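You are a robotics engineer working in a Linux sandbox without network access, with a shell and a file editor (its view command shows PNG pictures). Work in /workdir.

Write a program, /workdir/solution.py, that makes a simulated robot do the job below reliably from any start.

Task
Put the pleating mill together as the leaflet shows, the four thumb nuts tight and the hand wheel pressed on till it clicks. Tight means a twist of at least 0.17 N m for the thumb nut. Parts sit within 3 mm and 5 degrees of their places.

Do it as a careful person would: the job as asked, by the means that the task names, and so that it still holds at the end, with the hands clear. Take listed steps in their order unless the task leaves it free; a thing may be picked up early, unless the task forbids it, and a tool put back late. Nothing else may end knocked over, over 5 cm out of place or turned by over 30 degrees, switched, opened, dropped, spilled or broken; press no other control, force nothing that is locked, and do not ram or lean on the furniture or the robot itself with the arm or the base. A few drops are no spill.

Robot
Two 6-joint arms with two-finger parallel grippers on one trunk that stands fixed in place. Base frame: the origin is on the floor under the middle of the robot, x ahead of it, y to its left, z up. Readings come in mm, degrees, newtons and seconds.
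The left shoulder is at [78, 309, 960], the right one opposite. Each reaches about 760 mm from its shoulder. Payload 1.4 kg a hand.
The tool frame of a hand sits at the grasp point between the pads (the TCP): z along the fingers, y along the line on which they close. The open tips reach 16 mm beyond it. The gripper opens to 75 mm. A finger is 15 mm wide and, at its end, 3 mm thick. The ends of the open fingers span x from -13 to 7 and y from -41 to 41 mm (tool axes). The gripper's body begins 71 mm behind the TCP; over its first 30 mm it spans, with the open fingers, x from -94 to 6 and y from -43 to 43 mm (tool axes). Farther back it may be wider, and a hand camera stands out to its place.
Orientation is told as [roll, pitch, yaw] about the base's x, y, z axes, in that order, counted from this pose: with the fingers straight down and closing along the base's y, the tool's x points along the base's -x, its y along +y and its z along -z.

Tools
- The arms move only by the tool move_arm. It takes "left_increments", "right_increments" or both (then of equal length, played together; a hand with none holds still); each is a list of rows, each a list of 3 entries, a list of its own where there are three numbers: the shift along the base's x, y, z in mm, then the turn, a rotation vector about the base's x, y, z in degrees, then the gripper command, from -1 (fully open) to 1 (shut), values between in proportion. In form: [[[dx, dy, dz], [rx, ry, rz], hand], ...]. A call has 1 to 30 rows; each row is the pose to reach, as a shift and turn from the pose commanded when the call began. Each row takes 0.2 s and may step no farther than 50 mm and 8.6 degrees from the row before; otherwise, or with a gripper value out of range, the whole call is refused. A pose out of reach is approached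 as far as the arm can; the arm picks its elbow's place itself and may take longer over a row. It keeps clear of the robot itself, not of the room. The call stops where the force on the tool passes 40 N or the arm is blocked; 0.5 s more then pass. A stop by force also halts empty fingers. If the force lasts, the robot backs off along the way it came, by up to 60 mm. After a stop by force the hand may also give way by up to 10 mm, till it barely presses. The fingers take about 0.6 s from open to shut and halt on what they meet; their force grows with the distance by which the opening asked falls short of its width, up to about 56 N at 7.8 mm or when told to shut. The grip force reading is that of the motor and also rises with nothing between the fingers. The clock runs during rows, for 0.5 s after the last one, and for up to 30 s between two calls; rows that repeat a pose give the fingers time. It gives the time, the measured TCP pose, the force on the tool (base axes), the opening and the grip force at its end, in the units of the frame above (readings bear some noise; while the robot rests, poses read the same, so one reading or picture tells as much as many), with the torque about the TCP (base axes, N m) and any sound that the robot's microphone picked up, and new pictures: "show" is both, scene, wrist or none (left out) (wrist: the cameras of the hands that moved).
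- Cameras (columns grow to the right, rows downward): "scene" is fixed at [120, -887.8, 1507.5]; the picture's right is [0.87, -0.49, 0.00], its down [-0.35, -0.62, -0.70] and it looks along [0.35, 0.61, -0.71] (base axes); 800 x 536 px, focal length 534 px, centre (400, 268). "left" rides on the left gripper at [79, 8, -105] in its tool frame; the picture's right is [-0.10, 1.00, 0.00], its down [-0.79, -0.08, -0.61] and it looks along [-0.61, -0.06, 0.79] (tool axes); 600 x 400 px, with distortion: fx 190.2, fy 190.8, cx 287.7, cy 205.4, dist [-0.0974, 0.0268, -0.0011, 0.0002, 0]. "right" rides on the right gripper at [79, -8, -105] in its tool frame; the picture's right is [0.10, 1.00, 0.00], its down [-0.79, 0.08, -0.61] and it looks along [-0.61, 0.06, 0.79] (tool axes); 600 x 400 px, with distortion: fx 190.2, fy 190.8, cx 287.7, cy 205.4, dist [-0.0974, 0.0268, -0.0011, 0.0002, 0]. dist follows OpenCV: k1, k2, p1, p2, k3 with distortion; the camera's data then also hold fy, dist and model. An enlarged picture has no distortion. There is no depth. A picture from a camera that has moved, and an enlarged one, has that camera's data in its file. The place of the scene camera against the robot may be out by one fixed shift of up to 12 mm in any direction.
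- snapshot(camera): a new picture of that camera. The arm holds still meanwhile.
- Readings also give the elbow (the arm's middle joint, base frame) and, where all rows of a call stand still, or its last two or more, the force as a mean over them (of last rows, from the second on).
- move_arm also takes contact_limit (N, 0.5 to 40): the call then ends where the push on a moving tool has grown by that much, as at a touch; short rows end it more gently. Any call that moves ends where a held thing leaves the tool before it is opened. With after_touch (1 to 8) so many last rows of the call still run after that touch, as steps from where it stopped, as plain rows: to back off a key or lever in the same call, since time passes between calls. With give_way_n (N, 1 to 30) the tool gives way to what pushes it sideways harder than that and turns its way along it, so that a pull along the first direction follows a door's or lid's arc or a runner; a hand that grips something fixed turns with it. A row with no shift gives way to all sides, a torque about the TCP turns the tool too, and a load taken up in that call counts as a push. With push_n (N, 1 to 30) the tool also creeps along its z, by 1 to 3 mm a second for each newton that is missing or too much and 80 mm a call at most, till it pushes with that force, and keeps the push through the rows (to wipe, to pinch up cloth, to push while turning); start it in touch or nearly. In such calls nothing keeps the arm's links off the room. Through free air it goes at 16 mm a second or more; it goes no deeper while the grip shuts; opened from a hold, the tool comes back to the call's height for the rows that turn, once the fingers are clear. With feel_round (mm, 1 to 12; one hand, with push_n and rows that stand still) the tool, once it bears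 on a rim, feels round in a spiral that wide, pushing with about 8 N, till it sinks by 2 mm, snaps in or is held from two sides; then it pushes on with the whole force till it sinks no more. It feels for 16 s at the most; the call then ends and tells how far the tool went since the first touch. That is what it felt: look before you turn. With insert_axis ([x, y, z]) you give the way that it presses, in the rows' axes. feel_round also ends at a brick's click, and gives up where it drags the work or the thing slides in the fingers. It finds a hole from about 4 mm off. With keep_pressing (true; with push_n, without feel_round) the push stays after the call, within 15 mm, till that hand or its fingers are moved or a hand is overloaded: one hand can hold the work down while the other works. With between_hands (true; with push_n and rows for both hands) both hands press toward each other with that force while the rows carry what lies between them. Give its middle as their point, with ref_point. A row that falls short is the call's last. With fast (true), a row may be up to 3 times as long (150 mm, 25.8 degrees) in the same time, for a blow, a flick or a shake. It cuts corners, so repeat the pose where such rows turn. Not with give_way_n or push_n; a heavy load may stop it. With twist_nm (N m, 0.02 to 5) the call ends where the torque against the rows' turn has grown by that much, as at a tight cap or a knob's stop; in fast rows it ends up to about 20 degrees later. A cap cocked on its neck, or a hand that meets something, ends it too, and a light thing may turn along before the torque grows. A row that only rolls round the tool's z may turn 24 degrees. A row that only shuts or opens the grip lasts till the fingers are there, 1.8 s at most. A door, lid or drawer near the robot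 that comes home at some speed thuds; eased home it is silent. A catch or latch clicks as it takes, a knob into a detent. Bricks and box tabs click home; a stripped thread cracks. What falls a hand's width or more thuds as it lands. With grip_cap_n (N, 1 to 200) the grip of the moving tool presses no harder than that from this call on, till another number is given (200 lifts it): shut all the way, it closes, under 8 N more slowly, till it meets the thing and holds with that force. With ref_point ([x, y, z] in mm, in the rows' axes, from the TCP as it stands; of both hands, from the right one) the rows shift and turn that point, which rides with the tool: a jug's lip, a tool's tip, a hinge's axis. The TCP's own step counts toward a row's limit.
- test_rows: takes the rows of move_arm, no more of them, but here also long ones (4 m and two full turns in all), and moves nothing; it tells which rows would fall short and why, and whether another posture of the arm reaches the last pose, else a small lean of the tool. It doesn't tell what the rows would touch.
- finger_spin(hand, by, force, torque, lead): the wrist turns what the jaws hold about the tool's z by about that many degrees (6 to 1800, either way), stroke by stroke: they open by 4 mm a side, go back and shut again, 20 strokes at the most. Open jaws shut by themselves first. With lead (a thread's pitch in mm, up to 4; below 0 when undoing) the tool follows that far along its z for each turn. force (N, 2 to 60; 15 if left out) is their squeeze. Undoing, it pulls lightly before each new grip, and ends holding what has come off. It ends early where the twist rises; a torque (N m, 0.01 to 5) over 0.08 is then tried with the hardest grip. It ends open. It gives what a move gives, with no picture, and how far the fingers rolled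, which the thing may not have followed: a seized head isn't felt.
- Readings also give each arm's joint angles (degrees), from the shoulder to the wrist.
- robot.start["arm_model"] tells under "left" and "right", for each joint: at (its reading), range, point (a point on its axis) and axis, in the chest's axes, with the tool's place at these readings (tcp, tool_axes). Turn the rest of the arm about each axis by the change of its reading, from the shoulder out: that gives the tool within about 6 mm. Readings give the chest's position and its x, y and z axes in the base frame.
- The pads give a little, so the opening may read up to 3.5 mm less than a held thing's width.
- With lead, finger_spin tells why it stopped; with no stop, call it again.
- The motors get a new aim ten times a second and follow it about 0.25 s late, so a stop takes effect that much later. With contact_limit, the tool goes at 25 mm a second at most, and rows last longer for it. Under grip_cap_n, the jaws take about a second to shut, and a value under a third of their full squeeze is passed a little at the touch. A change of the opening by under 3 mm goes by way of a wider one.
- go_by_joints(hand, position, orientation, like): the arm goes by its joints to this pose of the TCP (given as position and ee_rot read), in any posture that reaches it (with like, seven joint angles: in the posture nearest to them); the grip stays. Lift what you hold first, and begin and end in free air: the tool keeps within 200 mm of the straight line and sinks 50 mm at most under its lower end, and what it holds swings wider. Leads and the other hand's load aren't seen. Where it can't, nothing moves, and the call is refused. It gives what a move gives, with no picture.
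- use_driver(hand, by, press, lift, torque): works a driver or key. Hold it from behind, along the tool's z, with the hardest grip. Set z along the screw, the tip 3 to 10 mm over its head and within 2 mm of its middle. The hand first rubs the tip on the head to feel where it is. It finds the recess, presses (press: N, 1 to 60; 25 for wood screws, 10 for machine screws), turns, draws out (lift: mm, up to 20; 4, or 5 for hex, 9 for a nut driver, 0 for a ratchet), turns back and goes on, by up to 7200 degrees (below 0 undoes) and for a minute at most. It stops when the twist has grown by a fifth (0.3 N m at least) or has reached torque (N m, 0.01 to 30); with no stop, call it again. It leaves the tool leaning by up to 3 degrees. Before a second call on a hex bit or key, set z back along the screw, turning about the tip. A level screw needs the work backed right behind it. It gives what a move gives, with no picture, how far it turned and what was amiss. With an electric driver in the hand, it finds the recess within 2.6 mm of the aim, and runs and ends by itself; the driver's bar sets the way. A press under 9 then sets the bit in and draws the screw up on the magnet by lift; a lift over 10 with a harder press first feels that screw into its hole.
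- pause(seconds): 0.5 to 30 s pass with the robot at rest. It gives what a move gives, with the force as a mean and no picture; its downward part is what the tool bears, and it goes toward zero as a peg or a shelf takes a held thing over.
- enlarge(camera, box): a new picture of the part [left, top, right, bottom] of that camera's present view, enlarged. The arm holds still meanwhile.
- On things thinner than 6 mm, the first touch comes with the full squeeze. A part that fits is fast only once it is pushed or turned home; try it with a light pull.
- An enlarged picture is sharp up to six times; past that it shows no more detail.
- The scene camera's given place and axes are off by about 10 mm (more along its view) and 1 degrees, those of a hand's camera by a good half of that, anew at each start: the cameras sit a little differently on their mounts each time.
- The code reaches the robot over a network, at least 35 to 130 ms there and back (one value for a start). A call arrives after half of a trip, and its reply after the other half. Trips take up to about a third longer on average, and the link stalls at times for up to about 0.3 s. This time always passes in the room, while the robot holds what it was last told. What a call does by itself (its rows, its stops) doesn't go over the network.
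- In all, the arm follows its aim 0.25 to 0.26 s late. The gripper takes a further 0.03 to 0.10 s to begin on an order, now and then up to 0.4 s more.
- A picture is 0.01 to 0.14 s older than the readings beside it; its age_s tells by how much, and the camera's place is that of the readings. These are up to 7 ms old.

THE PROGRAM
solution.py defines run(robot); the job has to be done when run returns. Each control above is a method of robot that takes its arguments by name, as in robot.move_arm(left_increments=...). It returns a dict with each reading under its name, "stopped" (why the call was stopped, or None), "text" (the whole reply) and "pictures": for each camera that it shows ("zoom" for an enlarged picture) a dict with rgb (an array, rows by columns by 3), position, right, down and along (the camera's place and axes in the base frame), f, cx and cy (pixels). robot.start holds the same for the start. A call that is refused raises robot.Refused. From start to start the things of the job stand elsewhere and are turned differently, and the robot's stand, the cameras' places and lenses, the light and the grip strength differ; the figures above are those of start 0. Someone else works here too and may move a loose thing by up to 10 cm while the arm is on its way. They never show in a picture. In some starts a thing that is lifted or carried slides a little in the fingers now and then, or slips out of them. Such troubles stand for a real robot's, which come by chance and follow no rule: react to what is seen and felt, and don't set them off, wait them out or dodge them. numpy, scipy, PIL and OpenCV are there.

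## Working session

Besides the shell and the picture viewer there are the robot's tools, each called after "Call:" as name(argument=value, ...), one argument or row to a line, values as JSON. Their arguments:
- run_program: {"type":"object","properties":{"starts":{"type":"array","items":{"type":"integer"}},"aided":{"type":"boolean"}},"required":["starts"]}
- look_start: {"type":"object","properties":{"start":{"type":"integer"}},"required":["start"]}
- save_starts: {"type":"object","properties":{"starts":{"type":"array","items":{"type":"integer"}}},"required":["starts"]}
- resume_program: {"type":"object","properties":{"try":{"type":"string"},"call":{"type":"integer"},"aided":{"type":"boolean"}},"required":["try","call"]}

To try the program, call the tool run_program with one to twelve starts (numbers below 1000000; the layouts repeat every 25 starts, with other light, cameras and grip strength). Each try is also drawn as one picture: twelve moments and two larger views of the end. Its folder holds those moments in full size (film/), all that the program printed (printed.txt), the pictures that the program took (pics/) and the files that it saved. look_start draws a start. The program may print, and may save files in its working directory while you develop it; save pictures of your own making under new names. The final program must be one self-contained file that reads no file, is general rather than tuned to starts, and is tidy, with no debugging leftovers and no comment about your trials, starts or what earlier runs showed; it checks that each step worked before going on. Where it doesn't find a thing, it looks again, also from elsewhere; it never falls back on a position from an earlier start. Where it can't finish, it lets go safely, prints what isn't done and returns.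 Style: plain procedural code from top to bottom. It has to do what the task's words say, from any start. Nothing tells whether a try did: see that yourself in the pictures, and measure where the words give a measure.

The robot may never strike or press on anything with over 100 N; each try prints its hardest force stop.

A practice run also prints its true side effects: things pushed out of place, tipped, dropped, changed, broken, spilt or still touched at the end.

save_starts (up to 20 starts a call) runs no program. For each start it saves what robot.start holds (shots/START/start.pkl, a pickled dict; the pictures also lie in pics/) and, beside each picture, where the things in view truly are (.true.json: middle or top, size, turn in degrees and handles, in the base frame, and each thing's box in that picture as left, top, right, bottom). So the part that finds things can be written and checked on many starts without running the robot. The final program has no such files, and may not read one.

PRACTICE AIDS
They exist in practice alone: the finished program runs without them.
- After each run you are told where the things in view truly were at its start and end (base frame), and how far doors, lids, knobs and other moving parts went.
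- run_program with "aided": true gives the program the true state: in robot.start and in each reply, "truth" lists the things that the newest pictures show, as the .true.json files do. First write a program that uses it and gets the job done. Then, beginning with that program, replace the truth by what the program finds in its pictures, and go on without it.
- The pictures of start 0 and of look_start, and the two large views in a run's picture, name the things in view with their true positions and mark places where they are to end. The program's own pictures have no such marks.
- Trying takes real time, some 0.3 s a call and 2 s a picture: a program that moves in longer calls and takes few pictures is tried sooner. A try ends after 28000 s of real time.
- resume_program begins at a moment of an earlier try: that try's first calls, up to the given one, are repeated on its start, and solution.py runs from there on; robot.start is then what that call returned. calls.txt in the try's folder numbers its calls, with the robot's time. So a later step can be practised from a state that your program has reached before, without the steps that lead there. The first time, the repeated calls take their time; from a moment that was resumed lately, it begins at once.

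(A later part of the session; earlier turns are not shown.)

```bash
cd /workdir && cat src/z_run.py && cat build.py
```

```text
# ---------------------------------------------------------------- the job

STEPS = ([('cheek', (0, y, 0)) for y in (43, -43)] + [('steel roller', (0, 0, 23.7)), ('brass roller', (0, 0, 49.1)), ('feed block', (-44, 0, 0))]
         + [('side guide', (-44, y, 36)) for y in (23, -23)] + [('tray', (47.4, 0, 0))] + [('pressure bar', (0, y, 58)) for y in (43, -43)]
         + [('spring', (x, y, 70)) for x, y in POSTS] + [('top plate', (0, 0, 90))] + [('thumb nut', (x, y, 94.4)) for x, y in POSTS]
         + [('hand wheel', (0, -66, 23.7))])
MILL_SURVEY = [(420, -110, 15), (450, -200, 20), (420, -20, 20), (470, -110, 25), (380, -160, 8), (450, -300, 20)]


def look_at_fingers(hand):
    lens = arms[hand]['lens']
    return enlarged(hand, np.array([-0.62, -0.29, 0.62, 0.54]) * lens['f'] + [lens['cx'], lens['cy']] * 2)


def find_mill():
    """Looks for the base from one place after another, and takes the first good sight of it as the start of the calibration."""
    for x, y, tilt in MILL_SURVEY:
        move('right', [pose([x, y, 990], tool_turn(8, tilt))], opening=FULL_OPENING)
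        wait(0.5)
        view = look_wide('right')
        T, share = find_base(view, red_places(view), span(42, 6))
        say('base', share, T is not None and (T[:3, 3], turn_of(T)))  # dev
        if share > 0.45 and abs(T[2, 3] - BASE_TOP) < 30 and lean_of(T) < 12:
            job['mill'] = pose([T[0, 3], T[1, 3], BASE_TOP], rz(yaw_of(T)))
            note_sighting(view, T)
            return True
    return False


def get_ready():
    """Finds how the cameras sit, where the mill stands, how the arms err and where the parts lie. Gives what was not found."""
    job.update(sightings=[], things=[])
    for hand, T in (('left', pose([330, 400, 960], tool_turn(10, 5))), ('right', pose([420, -110, 990], tool_turn(8, 15)))):
        views = [look_at_fingers(hand)]
        move(hand, [T], opening=22)
        error, share = fit_camera_mount(views + [look_at_fingers(hand)])
        say('mount', hand, error, share)  # dev
        arms[hand]['mount error'] = arms[hand]['errors'][10:16] = error
    if not find_mill() or not calibrate_arm('right', 5):
        return ['base']
    park('right')
    if not calibrate_arm('left', 5):
        return ['base']
    arms['left']['parked'] = False
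    job['things'] = [{'kind': 'base', 'T': job['mill'], 'state': 'fixed'}]
    say('mill', job['mill'][:3, 3], yaw_of(job['mill']), arms['right']['errors'], arms['left']['errors'], job['misses'].std(0))  # dev
    survey(False)
    survey(True)
    job['table'] = table_map()
    return missing_kinds()


def find_again():
    """Looks for parts that are not where they were; what stood on the rack may have gone with it."""
    if any(kind in ON_RACK for kind in missing_kinds()):
        job['things'] = [thing for thing in job['things'] if thing['kind'] != 'rack']
    survey(True, job.pop('last seen'))


def mount(plan, seat):
    """Puts the part that was picked up by this plan into its seat."""
    hand, thing = plan['hand'], plan['thing']
    thing.update(seat=seat, grip=thing['grip'] @ inv(plan['same']), planned=thing['planned'] @ inv(plan['same']))
    if thing['kind'] == 'thumb nut':
        return put_nut_on(hand, seat, plan['same'] @ plan['grasp'])
    if thing['kind'] == 'hand wheel':
        return press_wheel_on(hand, seat, plan['openings'][1])
    return insert(hand, plan['place'], plan['openings'][1])


def do_step(kind, seat):
    """Gets one part into its seat, by way of other places where need be, and anew after each mishap."""
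    placed = len(things_of(kind, 'placed'))
    for attempt in range(14):
        if 'last seen' in job:
            find_again()
        if not things_of(kind, 'loose') or len(things_of(kind, 'placed')) > placed:
            return False
        plan = plan_step(kind, seat)
        if plan is None or plan['cost'] > 30 + attempt:
            if rake(kind):
                continue
        if plan is None:
            return False
        hand, thing = plan['hand'], plan['thing']
        say('PLAN', kind, hand, 'place' in plan, plan['cost'], plan['width'], plan['grasp'][:3, 3], [(T[:3, 3], round(tilt_of(T)), round(room_to_move(hand, T))) for T in plan['tools']], np.array(plan['openings']))  # dev
        if not pick(plan):
            thing['shunned'] = thing.get('shunned', []) + [plan['tools'][0]]
        elif 'place' not in plan:
            put_down(hand, plan['tools'][1] @ inv(plan['grasp']), plan['openings'][1])
        elif mount(plan, seat):
            return True
        if arms[hand]['held'] is not None:
            say('ASIDE')  # dev
            set_aside(hand)
    return False


def assemble():
    """Goes through the leaflet's steps in their order, and stops at one that fails."""
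    while job['done'] < len(STEPS):
        kind, p = STEPS[job['done']]
        mark(kind)  # dev
        if job['done'] >= STOP: return  # dev
        if not do_step(kind, pose(p)):
            return
        job['done'] += 1


def run(robot):
    start_arms(robot)
    job['done'] = 0
    try:
        missing = get_ready()
        if missing:
            print('Not found:', ', '.join(missing))
        if 'base' not in missing:
            assemble()
            for hand in HANDS:
                park(hand)
    except robot.Refused as refusal:
        print('A call was refused:', refusal)
    if job['done'] < len(STEPS):
        print('Not done:', ', '.join(kind for kind, _ in STEPS[job['done']:]))
    else:
        print('The mill is put together: the nuts are tight and the wheel has clicked on.')
"""python build.py [final] [stop=N] [from=RUNDIR:CALL] [extra dev files...] -> solution.py"""
import glob, sys, re, pickle, zlib, base64
final = 'final' in sys.argv
opts = dict(a.split('=') for a in sys.argv[1:] if '=' in a)
text = '\n\n'.join(open(f).read().strip('\n') + '\n' for f in sorted(glob.glob('/workdir/src/[a-z]_*.py')))
if final:
    text = ''.join(l for l in text.splitlines(True) if not l.rstrip().endswith('# dev'))
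else:
    text += '\nSTOP = %s\ndef resumed(): assemble()\n' % opts.get('stop', 99)
    for f in sys.argv[1:]:
        if '=' not in f: text += '\n\n' + open(f).read()
    if 'from' in opts:
        d, n = opts['from'].split(':')
        L = pickle.load(open(glob.glob('/workdir/runs/%s*/log.pkl' % d)[0], 'rb'))
        print({k: v[0] for k, v in L['states'].items()})
        text += '\nRESUME = (%d, %r)\n' % (int(n), base64.b64encode(zlib.compress(L['states'][int(n)][1])))
    text += open('/workdir/dev/hooks.py').read()
compile(text, 'solution.py', 'exec')
open('/workdir/solution.py', 'w').write(text)
print(len(text.splitlines()), 'lines')
```

```bash
cd /workdir && cat src/a_math.py src/b_arms.py src/c_shapes.py
```

```text
import numpy as np
import cv2
from scipy.optimize import least_squares
from scipy.spatial import ConvexHull
from scipy.spatial.transform import Rotation


# ---------------------------------------------------------------- poses (4 x 4, mm and degrees)

def turn(vector):
    return cv2.Rodrigues(np.radians(np.asarray(vector, float)))[0]


def turn_of(R):
    return np.degrees(Rotation.from_matrix(R[:3, :3]).as_rotvec())


def rx(angle):
    return turn([angle, 0, 0])


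def ry(angle):
    return turn([0, angle, 0])


def rz(angle):
    return turn([0, 0, angle])


def pose(p=(0, 0, 0), R=None):
    T = np.eye(4)
    T[:3, 3] = p
    if R is not None:
        T[:3, :3] = R
    return T


def inv(T):
    return pose(-T[:3, :3].T @ T[:3, 3], T[:3, :3].T)


def apply(T, points):
    return np.asarray(points, float) @ T[:3, :3].T + T[:3, 3]


def shifted(T, d):
    return pose(T[:3, 3] + d, T[:3, :3])


def nudged(T, x):
    """T shifted by x[:3] and turned by x[3:], both in its own axes."""
    return T @ pose(x[:3], turn(x[3:]))


def offset(A, B):
    """The nudge that takes A to B."""
    D = inv(A) @ B
    return np.r_[D[:3, 3], turn_of(D)]


def norm(v):
    return np.linalg.norm(v, axis=-1)


def unit(v):
    return v / np.maximum(norm(v), 1e-9)[..., None]


def wrap(angle, period=360):
    return (angle + period / 2) % period - period / 2


def yaw_of(T):
    return np.degrees(np.arctan2(T[1, 0] - T[0, 1], T[0, 0] + T[1, 1]))


def lean_of(T):
    return np.degrees(np.arccos(np.clip(T[2, 2], -1, 1)))


def box_corners(low, high):
    return np.array([[x, y, z] for x in (low[0], high[0]) for y in (low[1], high[1]) for z in (low[2], high[2])], float)


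# ---------------------------------------------------------------- the arms
# The readings come from the motors. The true pose differs from them by joint offsets, a sag under gravity
# and a shift, which are found from pictures; all poses below are true ones unless they are called read.
# An arm's errors are 6 offsets, 4 sags, 6 for its camera's mount and the tool's 3 in the home posture.

HANDS = ('right', 'left')
SIDE = {'left': 1, 'right': -1}
LIMITS = np.array([[-148, 173], [-88, 118], [2, 175], [-88, 88], [2, 178], [-118, 118]], float)
DOWN = np.diag([-1.0, 1.0, -1.0])
WRIST_TO_TCP = np.array([44, 0, 166.3])
UPPER_ARM, FOREARM, FOREARM_BEND = 264.0, np.hypot(245, 60), np.degrees(np.arctan2(60, 245))
FRICTION_LAG = np.array([0.11, 0.27, 0.12, 0.17, 0.1, 0.1])
STIFFNESS = np.array([80, 80, 80, 10, 10, 10.0])
NO_LOAD = (np.zeros(3), np.zeros(3))
FULL_OPENING = 75.0
HOME = np.array([0, 8, 95, 77, 90, 0.0])

job = {}
arms = {}


def tool_turn(yaw, tilt, lean=0.0):
    """Fingers down, then tilted forward about the line on which they close, leaned along it, and yawed."""
    return rz(yaw) @ rx(lean) @ ry(-tilt) @ DOWN


def arm_axis(hand):
    return np.array([60.0, 300.0 * SIDE[hand], 960.0])


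def bearing(hand, p):
    d = np.asarray(p)[:2] - arm_axis(hand)[:2]
    return np.degrees(np.arctan2(d[1], d[0]))


def chain(hand, q):
    """The tool's pose at these joint angles, and the moments of the arm's weight about joints 2 to 5."""
    s, first = SIDE[hand], rz(-SIDE[hand] * q[0])
    shoulder = arm_axis(hand) + 20 * first[:, 0]
    elbow = shoulder + first @ ry(q[1]) @ [0, 0, UPPER_ARM]
    knuckle = elbow + first @ ry(q[1] + q[2] - 90) @ [245, 0, 60]
    link = first @ ry(q[1] + q[2] + q[3] - 180)
    wrist = knuckle - 74 * link[:, 2]
    R = link @ rx(s * (q[4] - 90)) @ rz(s * q[5]) @ DOWN
    points, masses = np.array([shoulder, elbow, knuckle, wrist, wrist + 60 * R[:, 2]]), np.array([0, 1.15, 0.7, 0.5, 0.8])
    levers = [masses[k + 1:] @ (points[k + 1:] - points[k]) for k in range(4)]
    axes = [first[:, 1]] * 3 + [s * link[:, 0]]
    moments = [(lever[0] * axis[1] - lever[1] * axis[0]) / 100 for lever, axis in zip(levers, axes)]
    return pose(wrist + R @ WRIST_TO_TCP, R), np.array([0] + moments + [0])


def joints_for(hand, T):
    """The joint angles for one pose or a stack of them, and by how much the arm could stretch farther."""
    s, R = SIDE[hand], T[..., :3, :3]
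    wrist = T[..., :3, 3] - R @ WRIST_TO_TCP - arm_axis(hand)
    yaw = np.arctan2(wrist[..., 1], wrist[..., 0])
    c, n, M = np.cos(yaw)[..., None], np.sin(yaw)[..., None], R @ DOWN
    ahead, aside, up = c * M[..., 0, :] + n * M[..., 1, :], c * M[..., 1, :] - n * M[..., 0, :], M[..., 2, :]
    pitch = np.arctan2(ahead[..., 2], up[..., 2])
    out, high = norm(wrist[..., :2]) - 20 + 74 * np.sin(pitch), wrist[..., 2] + 74 * np.cos(pitch)
    stretch = np.hypot(out, high)
    fold = np.arccos(np.clip((stretch ** 2 - UPPER_ARM ** 2 - FOREARM ** 2) / (2 * UPPER_ARM * FOREARM), -1, 1))
    rise = np.arctan2(out, high) - np.arctan2(FOREARM * np.sin(fold), UPPER_ARM + FOREARM * np.cos(fold))
    angles = [-s * yaw, rise, fold, pitch - rise - fold, -s * np.arcsin(np.clip(aside[..., 2], -1, 1)),
              s * np.arctan2(aside[..., 0], aside[..., 1])]
    q = np.degrees(np.stack(angles, -1)) + [0, 0, FOREARM_BEND, 180 - FOREARM_BEND, 90, 0]
    return q, UPPER_ARM + FOREARM - stretch


def bent(hand, q, errors):
    return q + errors[:6] + np.r_[0, errors[6:10], 0] * chain(hand, q)[1]


def shift_of(hand, errors):
    return errors[16:] + chain(hand, HOME)[0][:3, 3] - chain(hand, bent(hand, HOME, errors))[0][:3, 3]


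def true_pose(hand, q):
    """Where the tool is when the motors read q."""
    return shifted(chain(hand, bent(hand, q, arms[hand]['errors']))[0], arms[hand]['shift'])


def motor_joints(hand, T):
    errors = arms[hand]['errors']
    q = joints_for(hand, shifted(T, -arms[hand]['shift']))[0]
    guess = 2 * q - bent(hand, q, errors)
    return guess + q - bent(hand, guess, errors)


def room_to_move(hand, T):
    """At least 0 where the arm reaches the pose or poses T with something to spare, in mm and degrees."""
    room = np.inf
    for shift, offsets in ((np.zeros(3), 0), (arms[hand]['shift'], arms[hand]['errors'][:6])):
        q, slack = joints_for(hand, T - pose(shift) + np.eye(4))
        spare = np.minimum(q - offsets - LIMITS[:, 0], LIMITS[:, 1] - q + offsets).min(-1)
        room = np.minimum(room, np.minimum(2 * (spare - 4), slack - 4))
    return room


def read_pose(hand, reply):
    turned = Rotation.from_euler('xyz', reply[hand + '_ee_rot'], degrees=True).as_matrix()
    return pose(reply[hand + '_position'], turned @ DOWN)


def picture_pose(picture):
    u, _, v = np.linalg.svd(np.c_[picture['right'], picture['down'], picture['along']])
    return pose(picture['position'], u @ v)


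def note(reply):
    """Keeps the newest readings."""
    job['reply'], job['heard'] = reply, job.get('heard', '') + str(reply.get('heard') or '')
    for hand in HANDS:
        arms[hand]['read'] = joints_for(hand, read_pose(hand, reply))[0]
    return reply.get('stopped') or ('out of reach' if 'out of reach' in reply.get('text', '') else None)


def tool_pose(hand):
    return true_pose(hand, arms[hand]['read'])


def opening_of(hand):
    return job['reply'][hand + '_grip_width']


def start_arms(robot):
    for hand in HANDS:
        lens = robot.start['pictures'][hand]
        arms[hand] = {'errors': np.zeros(19), 'shift': np.zeros(3), 'lag': np.zeros(6), 'told': None, 'opening': FULL_OPENING,
                      'load': NO_LOAD, 'held': None, 'lens': lens, 'mount': inv(read_pose(hand, robot.start)) @ picture_pose(lens)}
    job['robot'] = robot
    note(robot.start)


def between(A, B, share):
    """A pose on the way from A to B; the wrist goes straight, which keeps it within reach."""
    R = turn(turn_of(B[:3, :3] @ A[:3, :3].T) * share) @ A[:3, :3]
    a, b = apply(A, -WRIST_TO_TCP), apply(B, -WRIST_TO_TCP)
    return pose(a + (b - a) * share + R @ WRIST_TO_TCP, R)


def distance(A, B):
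    return norm(A[:3, 3] - B[:3, 3]), norm(turn_of(A[:3, :3] @ B[:3, :3].T))


def eased(count, ramp):
    """Shares of a way, row by row, that start and end softly so that the arm does not swing."""
    return np.cumsum(np.convolve(np.ones(count), np.ones(ramp))) / (count * ramp)


def straight(A, B, step=42.0, swing=7.0):
    """Rows from A to B."""
    length, angle = distance(A, B)
    count, pace = int(max(length / step, angle / swing)) + 1, max(length, 4 * angle)
    ramp = 5 if pace / count > 15 and pace > 50 else 3 if pace / count > 6 else 1
    return [between(A, B, share) for share in eased(count, ramp)]


def grip_value(opening):
    return float(np.clip(1 - 2 * opening / FULL_OPENING, -1, 1))


def aim_for(hand, q):
    """What the arm has to be told so that it comes to the joint angles q despite friction and its load.

    The load is a force in the base's axes and the point in the tool's frame on which it acts."""
    force, point = arms[hand]['load']
    if force.any():
        here, *there = [apply(chain(hand, q + change)[0], point) for change in np.eye(7, 6, -1) * np.degrees(0.001)]
        q = q - np.degrees((there - here) @ force / STIFFNESS)
    return chain(hand, q + FRICTION_LAG * arms[hand]['lag'])[0]


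def follow(hand, path, opening=None, trust=1.0, load=None, **options):
    """Takes the tool through the poses, one in each row; gives the reason if it was stopped.

    The next move counts from where the arm has come to rest (trust 1), from what it was told (trust 0, if
    something may hold it up) or from in between."""
    arm = arms[hand]
    joints = arm['read'] if arm['told'] is None else arm['told']
    aims, openings = [aim_for(hand, joints)], [None]
    arm.update(told=None, load=load or arm['load'])
    for T, width in zip(path, np.broadcast_to(arm['opening'] if opening is None else opening, len(path))):
        q = motor_joints(hand, T)
        arm['lag'], joints = np.clip(arm['lag'] + (q - joints) / 0.04, -1, 1), q
        last, aim = aims[-1], aim_for(hand, q)
        count = int(np.max(np.divide(distance(last, aim), [48, 8.3])) / (3 if options.get('fast') else 1)) + 1
        aims += [between(last, aim, (k + 1) / count) for k in range(count)]
        openings += [width] * count
    for first in range(0, len(aims) - 1, 30):
        start, rows = aims[first], []
        for T, arm['opening'] in zip(aims[first + 1:first + 31], openings[first + 1:]):
            rows.append([(T[:3, 3] - start[:3, 3]).tolist(), turn_of(T[:3, :3] @ start[:3, :3].T).tolist(), grip_value(arm['opening'])])
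        stopped = note(job['robot'].move_arm(**{hand + '_increments': rows}, show='none', **options))
        if stopped:
            say('STOPPED', stopped)  # dev
            return stopped
    arm['told'] = joints + trust * (arm['read'] - joints) if trust < 1 else None
    return None


def aimed_pose(hand):
    return tool_pose(hand) if arms[hand]['told'] is None else true_pose(hand, arms[hand]['told'])


def move(hand, poses, step=42.0, swing=7.0, **options):
    """Goes straight from pose to pose."""
    poses = [aimed_pose(hand)] + list(poses)
    return follow(hand, [T for A, B in zip(poses[:-1], poses[1:]) for T in straight(A, B, step, swing)], **options)


def set_opening(hand, opening, **options):
    arms[hand]['opening'] = opening
    rows = [[[0, 0, 0], [0, 0, 0], grip_value(opening)]]
    return note(job['robot'].move_arm(**{hand + '_increments': rows}, show='none', **options))


def wait(seconds):
    note(job['robot'].pause(seconds=seconds))
# ---------------------------------------------------------------- shapes
# A shape has edge samples (point, tangent, radius: a radius other than 0 stands for the outline of a
# cylinder round that point) and convex solids, which hide edges and which the hand must keep clear of.

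def new_shape():
    return {'edges': np.zeros((0, 7)), 'solids': [], 'hulls': [], 'corners': np.zeros((0, 3))}


def add_line(shape, a, b, radius=0.0, gap=3.0):
    a, b = np.array(a, float), np.array(b, float)
    n = max(1, int(round(norm(b - a) / gap)))
    points = a + (b - a) * ((np.arange(n) + 0.5) / n)[:, None]
    for r in {radius, -radius}:
        rows = np.c_[points, np.tile(unit(b - a), (n, 1)), np.full(n, r)]
        shape['edges'] = np.vstack([shape['edges'], rows])


def ring(centre, radius, n, axis=2):
    a = (np.arange(n) + 0.5) * 2 * np.pi / n
    return np.array(centre, float) + radius * np.roll(np.c_[np.cos(a), np.sin(a), 0 * a], axis - 2, 1)


def add_circle(shape, centre, radius, axis=2, gap=2.2):
    n = max(8, int(round(2 * np.pi * radius / gap)))
    points = ring(centre, radius, n, axis)
    tangents = np.cross(np.eye(3)[axis], points - centre) / radius
    shape['edges'] = np.vstack([shape['edges'], np.c_[points, tangents, np.zeros(n)]])


def add_solid(shape, points):
    hull = ConvexHull(points)
    shape['solids'].append(np.unique(np.round(hull.equations, 5), axis=0))
    shape['hulls'].append(np.asarray(points, float)[hull.vertices])
    shape['corners'] = np.vstack(shape['hulls'])


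def add_loop(shape, points, radius=0.0, gap=3.0):
    for a, b in zip(points, np.roll(points, -1, 0)):
        add_line(shape, a, b, radius, gap)


def rectangle(x0, x1, y0, y1, z):
    return np.array([[x0, y0, z], [x1, y0, z], [x1, y1, z], [x0, y1, z]], float)


def add_box(shape, low, high, gap=3.0):
    bottom, top = (rectangle(low[0], high[0], low[1], high[1], z) for z in (low[2], high[2]))
    add_loop(shape, bottom, gap=gap)
    add_loop(shape, top, gap=gap)
    for a, b in zip(bottom, top):
        add_line(shape, a, b, gap=gap)
    add_solid(shape, box_corners(low, high))


def add_rod(shape, start, length, radius, axis=2, ends=(0, 1), gap=3.0):
    start = np.array(start, float)
    tips = [start, start + length * np.eye(3)[axis]]
    add_line(shape, tips[0], tips[1], radius, gap)
    for k in ends:
        add_circle(shape, tips[k], radius, axis)
    add_solid(shape, np.vstack([ring(p, radius, 8 if radius < 6 else 14, axis) for p in tips]))


def joined(parts):
    """One shape made of several, given as (shape, pose)."""
    whole = new_shape()
    for shape, T in parts:
        edges, R = shape['edges'], T[:3, :3]
        whole['edges'] = np.vstack([whole['edges'], np.c_[apply(T, edges[:, :3]), edges[:, 3:6] @ R.T, edges[:, 6]]])
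        whole['solids'] += [planes @ inv(T) for planes in shape['solids']]
        whole['hulls'] += [apply(T, corners) for corners in shape['hulls']]
    return dict(whole, corners=np.vstack(whole['hulls']))
```

```bash
cd /workdir && cat src/i_handling.py
```

```text
# ---------------------------------------------------------------- picking up and putting down

WEIGHTS = {'steel roller': 3.0, 'brass roller': 3.3, 'cheek': 1.4, 'pressure bar': 1.0, 'top plate': 1.0, 'feed block': 0.7}
UP = np.array([0, 0, 1.0])


def miss_of(hand, T, out=UP):
    """How far the tool, or the underside of what it holds, is aside of the line along out on which it would be with the tool at T."""
    held, points = arms[hand]['held'], np.zeros((1, 3))
    if held is not None:
        corners = SHAPES[held['kind']]['corners']
        points = apply(held['grip'], corners * [0.7, 0.7, 0])
    return norm(np.cross(apply(tool_pose(hand), points) - apply(T, points), out)).max()


def come_down(hand, T, tolerance, out=UP):
    """Comes to T from above and always from the same side, so that friction and play act alike each time.

    The joints stick and slip, so it tries till the readings are near enough."""
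    above = shifted(raised(hand, T, 7), out * [7, 7, 0])
    above = chain(hand, joints_for(hand, above)[0] + np.array([0.55, 0, 0, 0, 0.5, 0.5]) * out[2])[0]
    for attempt in range(6):
        path = straight(aimed_pose(hand), above) + [between(above, T, share) for share in [0, *eased(3, 2)]]
        stopped, along = follow(hand, path, trust=1 / (attempt + 1.3)), (tool_pose(hand) - T)[:3, 3] @ out
        say('  down', (tool_pose(hand) - T)[:3, 3], miss_of(hand, T, out))  # dev
        if stopped or miss_of(hand, T, out) < tolerance * (1 + 0.15 * attempt) and abs(along) < max(1.8 + 0.3 * attempt, tolerance / 2):
            break
    arms[hand]['told'] = None
    return stopped


def sink(hand, height, pace, **options):
    """Goes straight down from there till the tool is at this height."""
    T = aimed_pose(hand)
    return move(hand, [shifted(T, [0, 0, height - T[2, 3]])], pace, trust=0, **options)


def let_arm_rest(hand):
    if room_to_move(hand, tool_pose(hand)) < 45:
        wait(0.7)


def forget(thing):
    say('forget', thing['kind'], thing['T'][:3, 3])  # dev
    job['last seen'] = thing['T'][:3, 3]
    job['things'] = [other for other in job['things'] if other is not thing]


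def recheck(view, thing, reach):
    """Brings a loose part's pose up to date, or forgets the part if it is gone. Gives how far it lay from where it was expected."""
    others, before = solids(others_than(thing)), thing['T']
    if share_in_sight(view, SHAPES[thing['kind']], before, others) < 0.5:
        return 0
    T, score = search_near(view, thing['kind'], before, others, reach)
    say('recheck', thing['kind'], offset(before, T), score, np.array(job['why']))  # dev
    if score < 0.23:
        forget(thing)
        return np.inf
    thing['T'] = T
    return norm(corners_of(thing) - apply(before, SHAPES[thing['kind']]['corners'])).max()


def is_clear(hand, T, opening, things):
    return room_to_move(hand, T) > -3 and headroom(T, hand_points(hand, opening), height_maps(things), floor=TABLE)[0, 0] > -1


def way_out(T):
    """The steepest direction along the pads."""
    return unit(np.array([0, 0, 1]) - T[2, 1] * T[:3, 1])


def is_holding(hand):
    return arms[hand]['held'] is not None and -5 < opening_of(hand) - arms[hand]['held']['width'] < 4


def held_solid(hand):
    held = arms[hand]['held']
    return SHAPES[held['kind']], tool_pose(hand) @ held['grip']


def held_pose(view, held, reach):
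    """How the part sits between the pads, sought within reach of where it was, and the share of its edges seen there."""
    shape, tool, others = SHAPES[held['kind']], view['tool'], solids(others_than())
    T, R = tool @ held['grip'], np.kron(np.eye(2), held['grip'][:3, :3])
    swivel = 0.0 if held['kind'] == 'hand wheel' and reach < 5 else 1.0
    spread = [reach, 0.4, reach, 1, 0.2 + 1.3 * reach * swivel, 1] if reach else [0.7, 0.2, 0.7, 0.3, 0.1 + swivel, 0.3]
    if reach:
        poses = [tool @ pose([0, 0, 6], ry(angle)) @ pose([0, 0, -6]) @ held['grip'] for angle in span(0.37 * reach ** 2 * swivel, 3)]
        T, _ = best_match(view, shape, poses, grid(span(reach, 1.0), [0], span(reach, 1.0)) @ tool[:3, :3].T, others, slack=3)
    T, share, _ = fit_shape([view], shape, T, R.T @ np.diag(1 / np.square(spread)) @ R, others, (7, 6, 5, 4, 3, 2.5, 2, 2), tool @ held['grip'])
    say('held', reach, offset(inv(held['grip']), inv(T) @ tool), share)  # dev
    return inv(tool) @ T, share


def fit_held(hand, view):
    """Brings the held part's place in the hand up to date; it is sought farther off if it fits worse than before. Tells whether it was seen."""
    held = arms[hand]['held']
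    grip, share = held_pose(view, held, 0 if held['share'] else 4)
    for reach in (4, 10):
        if share < max(0.8 * held['share'], 0.3):
            other, better = held_pose(view, held, reach)
            grip, share = (other, better) if better > share + 0.06 else (grip, share)
    if share > 0.2:
        held.update(grip=grip, share=max(share, 0.9 * held['share']))
    return share > 0.2


def look_at_held(hand):
    shape, T = held_solid(hand)
    return look_at(hand, arms[hand]['held']['kind'], T, 8)


def pick(plan):
    """Takes up the part as planned. Gives False where things are not as expected, so that it is planned anew."""
    hand, thing, opening = plan['hand'], plan['thing'], plan['openings'][0]
    relative = inv(thing['T']) @ plan['tools'][0]
    if travel(hand, raised(hand, plan['tools'][0], 50), opening):
        return False
    let_arm_rest(hand)
    view = look_at(hand, thing['kind'], thing['T'], 40)
    if recheck(view, thing, 12) > 14:
        return False
    for other in others_than(thing):
        if other['state'] == 'loose' and norm(other['T'][:2, 3] - thing['T'][:2, 3]) < 70:
            recheck(view, other, 12)
    T = thing['T'] @ relative
    if not is_clear(hand, T, opening, others_than(thing)):
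        return False
    near = shifted(T, 10 * way_out(T))
    above = inv(thing['T']) @ raised(hand, near, max(corners_of(thing)[:, 2].max() + 19 - near[2, 3], 1))
    near = inv(thing['T']) @ near
    if come_down(hand, thing['T'] @ above, 9) or recheck(look_at(hand, thing['kind'], thing['T']), thing, 4) > 6:
        return False
    if miss_of(hand, thing['T'] @ above) > 0.9 and come_down(hand, thing['T'] @ above, 0.9):
        return False
    T = thing['T'] @ relative
    stopped = move(hand, [thing['T'] @ near, T], 6)
    say('at grasp', offset(T, tool_pose(hand)), job['reply'][hand + '_force'])  # dev
    if not stopped:
        set_opening(hand, plan['width'] - 11)
        grip = inv(plan['grasp']) if plan.get('askew') else inv(tool_pose(hand)) @ T @ inv(plan['grasp'])
        grip = pose(grip[:3, 3] * [1, 0, 1] + inv(plan['grasp'])[:3, 3] * [0, 1, 0], plan['grasp'][:3, :3].T)
        arms[hand]['held'] = thing
        thing.update(state='held', grip=grip, planned=grip, width=plan['width'], share=0)
        say('shut', opening_of(hand), job['reply'][hand + '_grasp_force'])  # dev
    if stopped or not is_holding(hand):
        let_go(hand, opening, 'loose')
        return False
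    T, weight = tool_pose(hand), np.array([0, 0, -WEIGHTS.get(thing['kind'], 0.0)])
    follow(hand, [T] + straight(T, raised(hand, T, 28), 9), load=(weight, apply(grip, SHAPES[thing['kind']]['corners'].mean(0))))
    say('lifted', (tool_pose(hand) - T)[:3, 3])  # dev
    return is_holding(hand) and fit_held(hand, look_at_held(hand))


def let_go(hand, opening, state):
    """Opens the fingers and takes them up and away."""
    thing, T = arms[hand]['held'], tool_pose(hand)
    if thing is not None:
        thing.update(T=T @ thing['grip'], state=state)
    arms[hand]['held'] = None
    follow(hand, [T] * 3, [arms[hand]['opening'], opening, opening], load=NO_LOAD)
    say('opened', (tool_pose(hand) - T)[:3, 3])  # dev
    T = shifted(T, 12 * way_out(T))
    move(hand, [T, raised(hand, T, 25)], step=12)


def put_down(hand, T, opening):
    """Sets the held part down on the table in the pose T."""
    held = arms[hand]['held']
    if travel(hand, raised(hand, T @ inv(held['grip']), 30)) or not is_holding(hand) or not fit_held(hand, look_at_held(hand)):
        return
    goal = T @ inv(held['grip'])
    if room_to_move(hand, goal) < -3:
        return
    come_down(hand, shifted(goal, [0, 0, 6]), 9)
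    sink(hand, goal[2, 3], 2.5)
    say('put', offset(goal, tool_pose(hand)))  # dev
    let_go(hand, opening, 'loose')
    held.update(T=pose([*held['T'][:2, 3], T[2, 3]], T[:3, :3]), relays=held.get('relays', 0) + 1, shunned=[])


def set_aside(hand):
    """Frees the hand after something went amiss: what it still holds goes onto the table, and what it has lost is forgotten."""
    held = arms[hand]['held']
    wait(1.0)
    if is_holding(hand) and fit_held(hand, look_at_held(hand)):
        grasp = inv(held['grip'])[None], np.array([held['width']]), np.zeros(1)
        sites = [table_site(held, {hand}, up) for up in [UPRIGHT] + FALLEN.get(held['kind'], [])]
        plan = next(filter(None, (best_grasp(hand, grasp, [site]) for site in sites if len(site['poses']))), None)
        if plan:
            put_down(hand, plan['tools'][0] @ held['grip'], plan['openings'][0])
    if arms[hand]['held'] is None:
        return
    if is_holding(hand):
        for x, y in free_places(held, {hand})[:1]:
            T = pose([x, y, TABLE], tool_turn(bearing(hand, [x, y]), 20))
            travel(hand, shifted(T, [0, 0, 2 - headroom(T, load_points(hand), height_maps([]))[0, 0]]))
    else:
        arms[hand]['load'] = NO_LOAD
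    let_go(hand, min(held['width'] + 14, FULL_OPENING), 'loose')
    forget(held)


def rake(kind):
    """Draws a part that cannot be gripped where it lies toward an arm. Tells whether there was a way to do so."""
    plan = cheapest(plan for thing in things_of(kind, 'loose') for hand in HANDS for plan in rake_plans(hand, thing))
    if plan is None:
        return False
    hand, thing, (start, end) = plan['hand'], plan['thing'], plan['tools']
    say('RAKE', kind, hand, plan['shift'], start[:3, 3], tilt_of(start))  # dev
    before, above = thing['T'], raised(hand, start, corners_of(thing)[:, 2].max() - TABLE + 10)
    if not travel(hand, shifted(above, plan['shift']), 30):
        wait(0.7)
        if recheck(look_at(hand, kind, before, 30), thing, 12) < 14:
            start, end, above = (shifted(T, (thing['T'] - before)[:3, 3]) for T in (start, end, above))
            move(hand, [above], opening=0)
            come_down(hand, start, 2.5)
            move(hand, [end, shifted(end, 6 * unit(-plan['shift']))], 4)
            move(hand, [raised(hand, tool_pose(hand), 40)], 12)
            thing['T'] = shifted(thing['T'], plan['shift'])
            forget(thing)
    return True


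# ---------------------------------------------------------------- putting parts into the mill

def mill_parts():
    return [(SHAPES[thing['kind']], thing['seat']) for thing in job['things'] if thing['state'] == 'placed']


def fit_mill(views, mill, others):
    """The mill's pose as it appears in these views, of which the last shows all of it, and how well it fits."""
    whole = joined([(SHAPES['base'], np.eye(4))] + mill_parts())
    for reach, step, slack in ((4, 1.0, 2), (12, 1.5, 3)):
        T, _ = best_match(views[-1], whole, [mill], grid(span(reach, step), span(reach, step), span(reach / 2, 2)), others, slack)
        T, share, _ = fit_shape(views[-1:], whole, T, [3, 3, 3, 0.6, 0.6, 0.6], others, (6, 5, 4, 3, 2, 2))
        if share > 0.35:
            break
    before = T  # dev
    others = others + [(shape, T @ seat) for shape, seat in mill_parts()]
    T, fine, count = fit_shape(views, SHAPES['base'], T, [0.5, 0.5, 0.5, 0.2, 0.2, 0.2], others, (4, 3, 2.5, 2, 2))
    say('mill', offset(mill, T), share, offset(before, T)[:3], fine, count)  # dev
    return T if share > 0.25 else mill


def look_at_mill(hand, mill):
    return look(hand, apply(mill, SHAPES['base']['corners']), 0)


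def sight(hand, mill):
    """Looks at the held part and the mill together; gives the mill's pose as it appears from here, or None if the part is not seen."""
    shape, T = held_solid(hand)
    corners = apply(T, shape['corners'])
    views = [look(hand, np.vstack([corners, corners - [0, 0, 15]]), 10), look_at_mill(hand, mill)]
    return fit_mill(views, mill, [held_solid(hand)]) if fit_held(hand, views[0]) else None


def approach(hand, place):
    """Carries the held part to this place in the mill's frame; gives the mill's pose as it appears there, or None."""
    if travel(hand, job['mill'] @ place @ inv(arms[hand]['held']['grip'])) or not is_holding(hand):
        return None
    let_arm_rest(hand)
    return sight(hand, job['mill'])


def grip_will_do(hand, place):
    """Whether the hand can bring the part to this place in the mill's frame even though it has slid."""
    held = arms[hand]['held']
    T, (shift, angle) = job['mill'] @ place @ inv(held['grip']), distance(inv(held['grip']), inv(held['planned']))
    return shift < 4 and angle < 5 or is_clear(hand, T, held['width'] + 5, others_than())


def line_up(hand, place, mill, out=UP):
    """Brings the held part to this place in the mill's frame, by sight; gives the mill's pose as it appears there, or None."""
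    held = arms[hand]['held']
    for _ in range(3):
        if come_down(hand, mill @ place @ inv(held['grip']), 9, out) or not is_holding(hand):
            return None
        mill = sight(hand, mill)
        if mill is None:
            return None
        goal = mill @ place @ inv(held['grip'])
        say('line up', offset(mill @ place, tool_pose(hand) @ held['grip']), miss_of(hand, goal, out))  # dev
        if miss_of(hand, goal, out) < 4:
            break
    if miss_of(hand, goal, out) > 0.9:
        come_down(hand, goal, 0.8, out)
    return mill


def lower(hand, seat, height, pace):
    """Lowers the held part to this height over its seat, unless something holds it up; gives the height that it has come to."""
    grip, start = arms[hand]['held']['grip'], aimed_pose(hand)[2, 3]
    level = (seat @ inv(grip))[2, 3]
    for z in np.linspace(start, level + height, int(abs(start - level - height) / 36) + 2)[1:]:
        stopped = sink(hand, z, pace)
        say('lower', z - level, offset(seat, tool_pose(hand) @ grip), job['reply'][hand + '_force'])  # dev
        if stopped or tool_pose(hand)[2, 3] > z + 9:
            break
    return tool_pose(hand)[2, 3] - level


def rock_down(hand, seat, height):
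    """Rocks the held part a little while pushing it down; gives the height that it has come to."""
    grip, (weight, point), T = arms[hand]['held']['grip'], arms[hand]['load'], tool_pose(hand)
    part = T @ grip
    leans = [2.5 * np.array([np.cos(angle), np.sin(angle), 0]) for angle in np.radians(np.arange(0, 720, 60))] + [np.zeros(3)] * 2
    follow(hand, [pose(part[:3, 3] + [0, 0, z], turn(lean) @ part[:3, :3]) @ inv(grip)
                  for lean, z in zip(leans, np.linspace(0, seat[2, 3] + height - part[2, 3], len(leans)))], load=(weight + [0, 0, 2], point))
    follow(hand, [tool_pose(hand)] * 2, load=(weight, point))
    say('rocked', offset(seat, tool_pose(hand) @ grip))  # dev
    return (tool_pose(hand) @ grip)[2, 3] - seat[2, 3]


def thread_on(hand, place, mill):
    """Lowers the held part onto its posts or pins or into its slots, till they guide it. Gives the mill's pose as it appears, or None."""
    held = arms[hand]['held']
    entry, guided = np.array(ENTRIES[held['kind']])[::2] - place[2, 3] + held['seat'][2, 3]
    for attempt in range(8):
        if mill is None or not grip_will_do(hand, place):
            return None
        mill = line_up(hand, shifted(place, [0, 0, max(entry, 0) + 3]), mill)
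        if mill is None:
            return None
        reached = lower(hand, mill @ place, max(entry - 9, -1.5), 2.2)
        if reached < entry - 3.5 and entry > 7.5:
            reached = lower(hand, mill @ place, -1.5, 6)
        if max(4, guided) < reached < entry - 3.5:
            reached = rock_down(hand, mill @ place, -1.5)
        if reached < max(4, guided):
            seen = sight(hand, mill)
            miss = offset((mill if seen is None else seen) @ place, tool_pose(hand) @ held['grip'])
            say('IN', held['kind'], miss, seen is not None)  # dev
            if seen is not None and norm(miss[:2]) < 3.5 and miss[2] < max(4, guided) + 2 and norm(miss[3:]) < 8:
                return seen
            move(hand, [shifted(tool_pose(hand), [0, 0, max(entry, 0) + 3 - reached])], 6)
    return None


def lay_in(hand, place, mill):
    """Sets the tray's front edge down in the pocket, shakes it in between the side walls and draws it to the front wall."""
    mill = line_up(hand, shifted(place, [4, 0, 9]), mill) if grip_will_do(hand, place) else None
    if mill is not None:
        grip = arms[hand]['held']['grip']
        way = [[4, 0, -3], [4, 3.5, -4], [4, -3.5, -4], [3, 3, -4], [3, 0, -4], [-4, 0, -4], [-4, -2, -4], [-4, 2, -4], [-2, 0, -2]]
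        for legs in (way[:1], way[1:5], way[5:]):
            move(hand, [mill @ shifted(place, p) @ inv(grip) for p in legs], 2.2, trust=0)
            say('lay', offset(mill @ pose(place[:3, 3]), pose((tool_pose(hand) @ grip)[:3, 3]))[:3], job['reply'][hand + '_force'])  # dev
    return mill


def place_in_mill(hand, thing, mill):
    """Looks how a part that was let go lies against its seat; gives the mill's pose, the offset and how well the picture bears that out."""
    kind, shape, seat = thing['kind'], SHAPES[thing['kind']], thing['seat']
    wait(0.5)
    views = [look_at(hand, kind, mill @ seat), look_at_mill(hand, mill)]
    mill = fit_mill(views, mill, [(shape, mill @ seat)])
    others = [(SHAPES['base'], mill)] + [(other, mill @ place) for other, place in mill_parts()]
    out = np.array([0, -1, 0]) if kind == 'hand wheel' else UP
    poses, moves, spread = [mill @ seat], np.outer(np.arange(-2, ENTRIES[kind][0] + 3, 0.7), out), [*0.3 + 2.7 * np.abs(out), 0.5, 0.5, 0.3]
    if kind == 'tray':
        poses = [nudged(mill @ seat, [0, 0, 2.5 * bool(a or b), a, b, c]) for a, b, c in grid(*[[-5, 0, 5]] * 3)]
        moves, spread = grid(span(9, 1.5), span(6, 1.5), [0]), [4, 4, 2, 3, 3, 4]
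    T, _ = best_match(views[0], shape, poses, moves @ mill[:3, :3].T, others, 3)
    T, share, count = fit_shape(views[:1], shape, T, spread, others, (6, 5, 4, 3, 2, 2))
    say('SITS', kind, offset(mill @ seat, T), share, count)  # dev
    return mill, offset(mill @ seat, T), share


def grip_again(hand, thing, T):
    """Closes the hand on a part that it has just let go, with the tool at T."""
    come_down(hand, shifted(T, 12 * way_out(T)), 1.2)
    move(hand, [T], 6)
    set_opening(hand, thing['width'] - 11)
    arms[hand]['held'] = thing


def insert(hand, place, opening):
    """Brings the held part to this place in the mill's frame, lets it go and sees that it sits; if it sticks, it is rocked down."""
    held = arms[hand]['held']
    kind, seat = held['kind'], held['seat']
    mill = approach(hand, shifted(place, [0, 0, max(seat[2, 3] + ENTRIES[kind][0] - place[2, 3], 0) + 10]))
    mill = None if mill is None else lay_in(hand, place, mill) if kind == 'tray' else thread_on(hand, place, mill)
    if mill is None:
        return False
    for attempt in range(3):
        let_go(hand, opening, 'held')
        mill, miss, share = place_in_mill(hand, held, mill)
        if share < 0.2 or miss[2] < 2 or kind == 'tray' or attempt == 2 or miss[2] < place[2, 3] - seat[2, 3]:
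            break
        grip_again(hand, held, mill @ shifted(seat, [0, 0, miss[2]]) @ inv(held['grip']))
        rock_down(hand, mill @ place, -3)
    if kind == 'tray' and share > 0.2 and (norm(miss[:2]) > 2.8 or miss[2] > 1.7 or norm(miss[3:]) > 3.5):
        held.update(T=job['mill'] @ nudged(seat, miss), state='loose')
        return False
    held.update(T=job['mill'] @ seat, state='placed')
    return share >= 0.2 or not has_strayed(held)


def has_strayed(thing):
    """Whether a part that is not seen in its seat lies about on the table instead."""
    forget(thing)
    survey(True, thing['T'][:3, 3])
    if thing['kind'] in missing_kinds():
        job['things'].append(thing)
    return not any(other is thing for other in job['things'])
```

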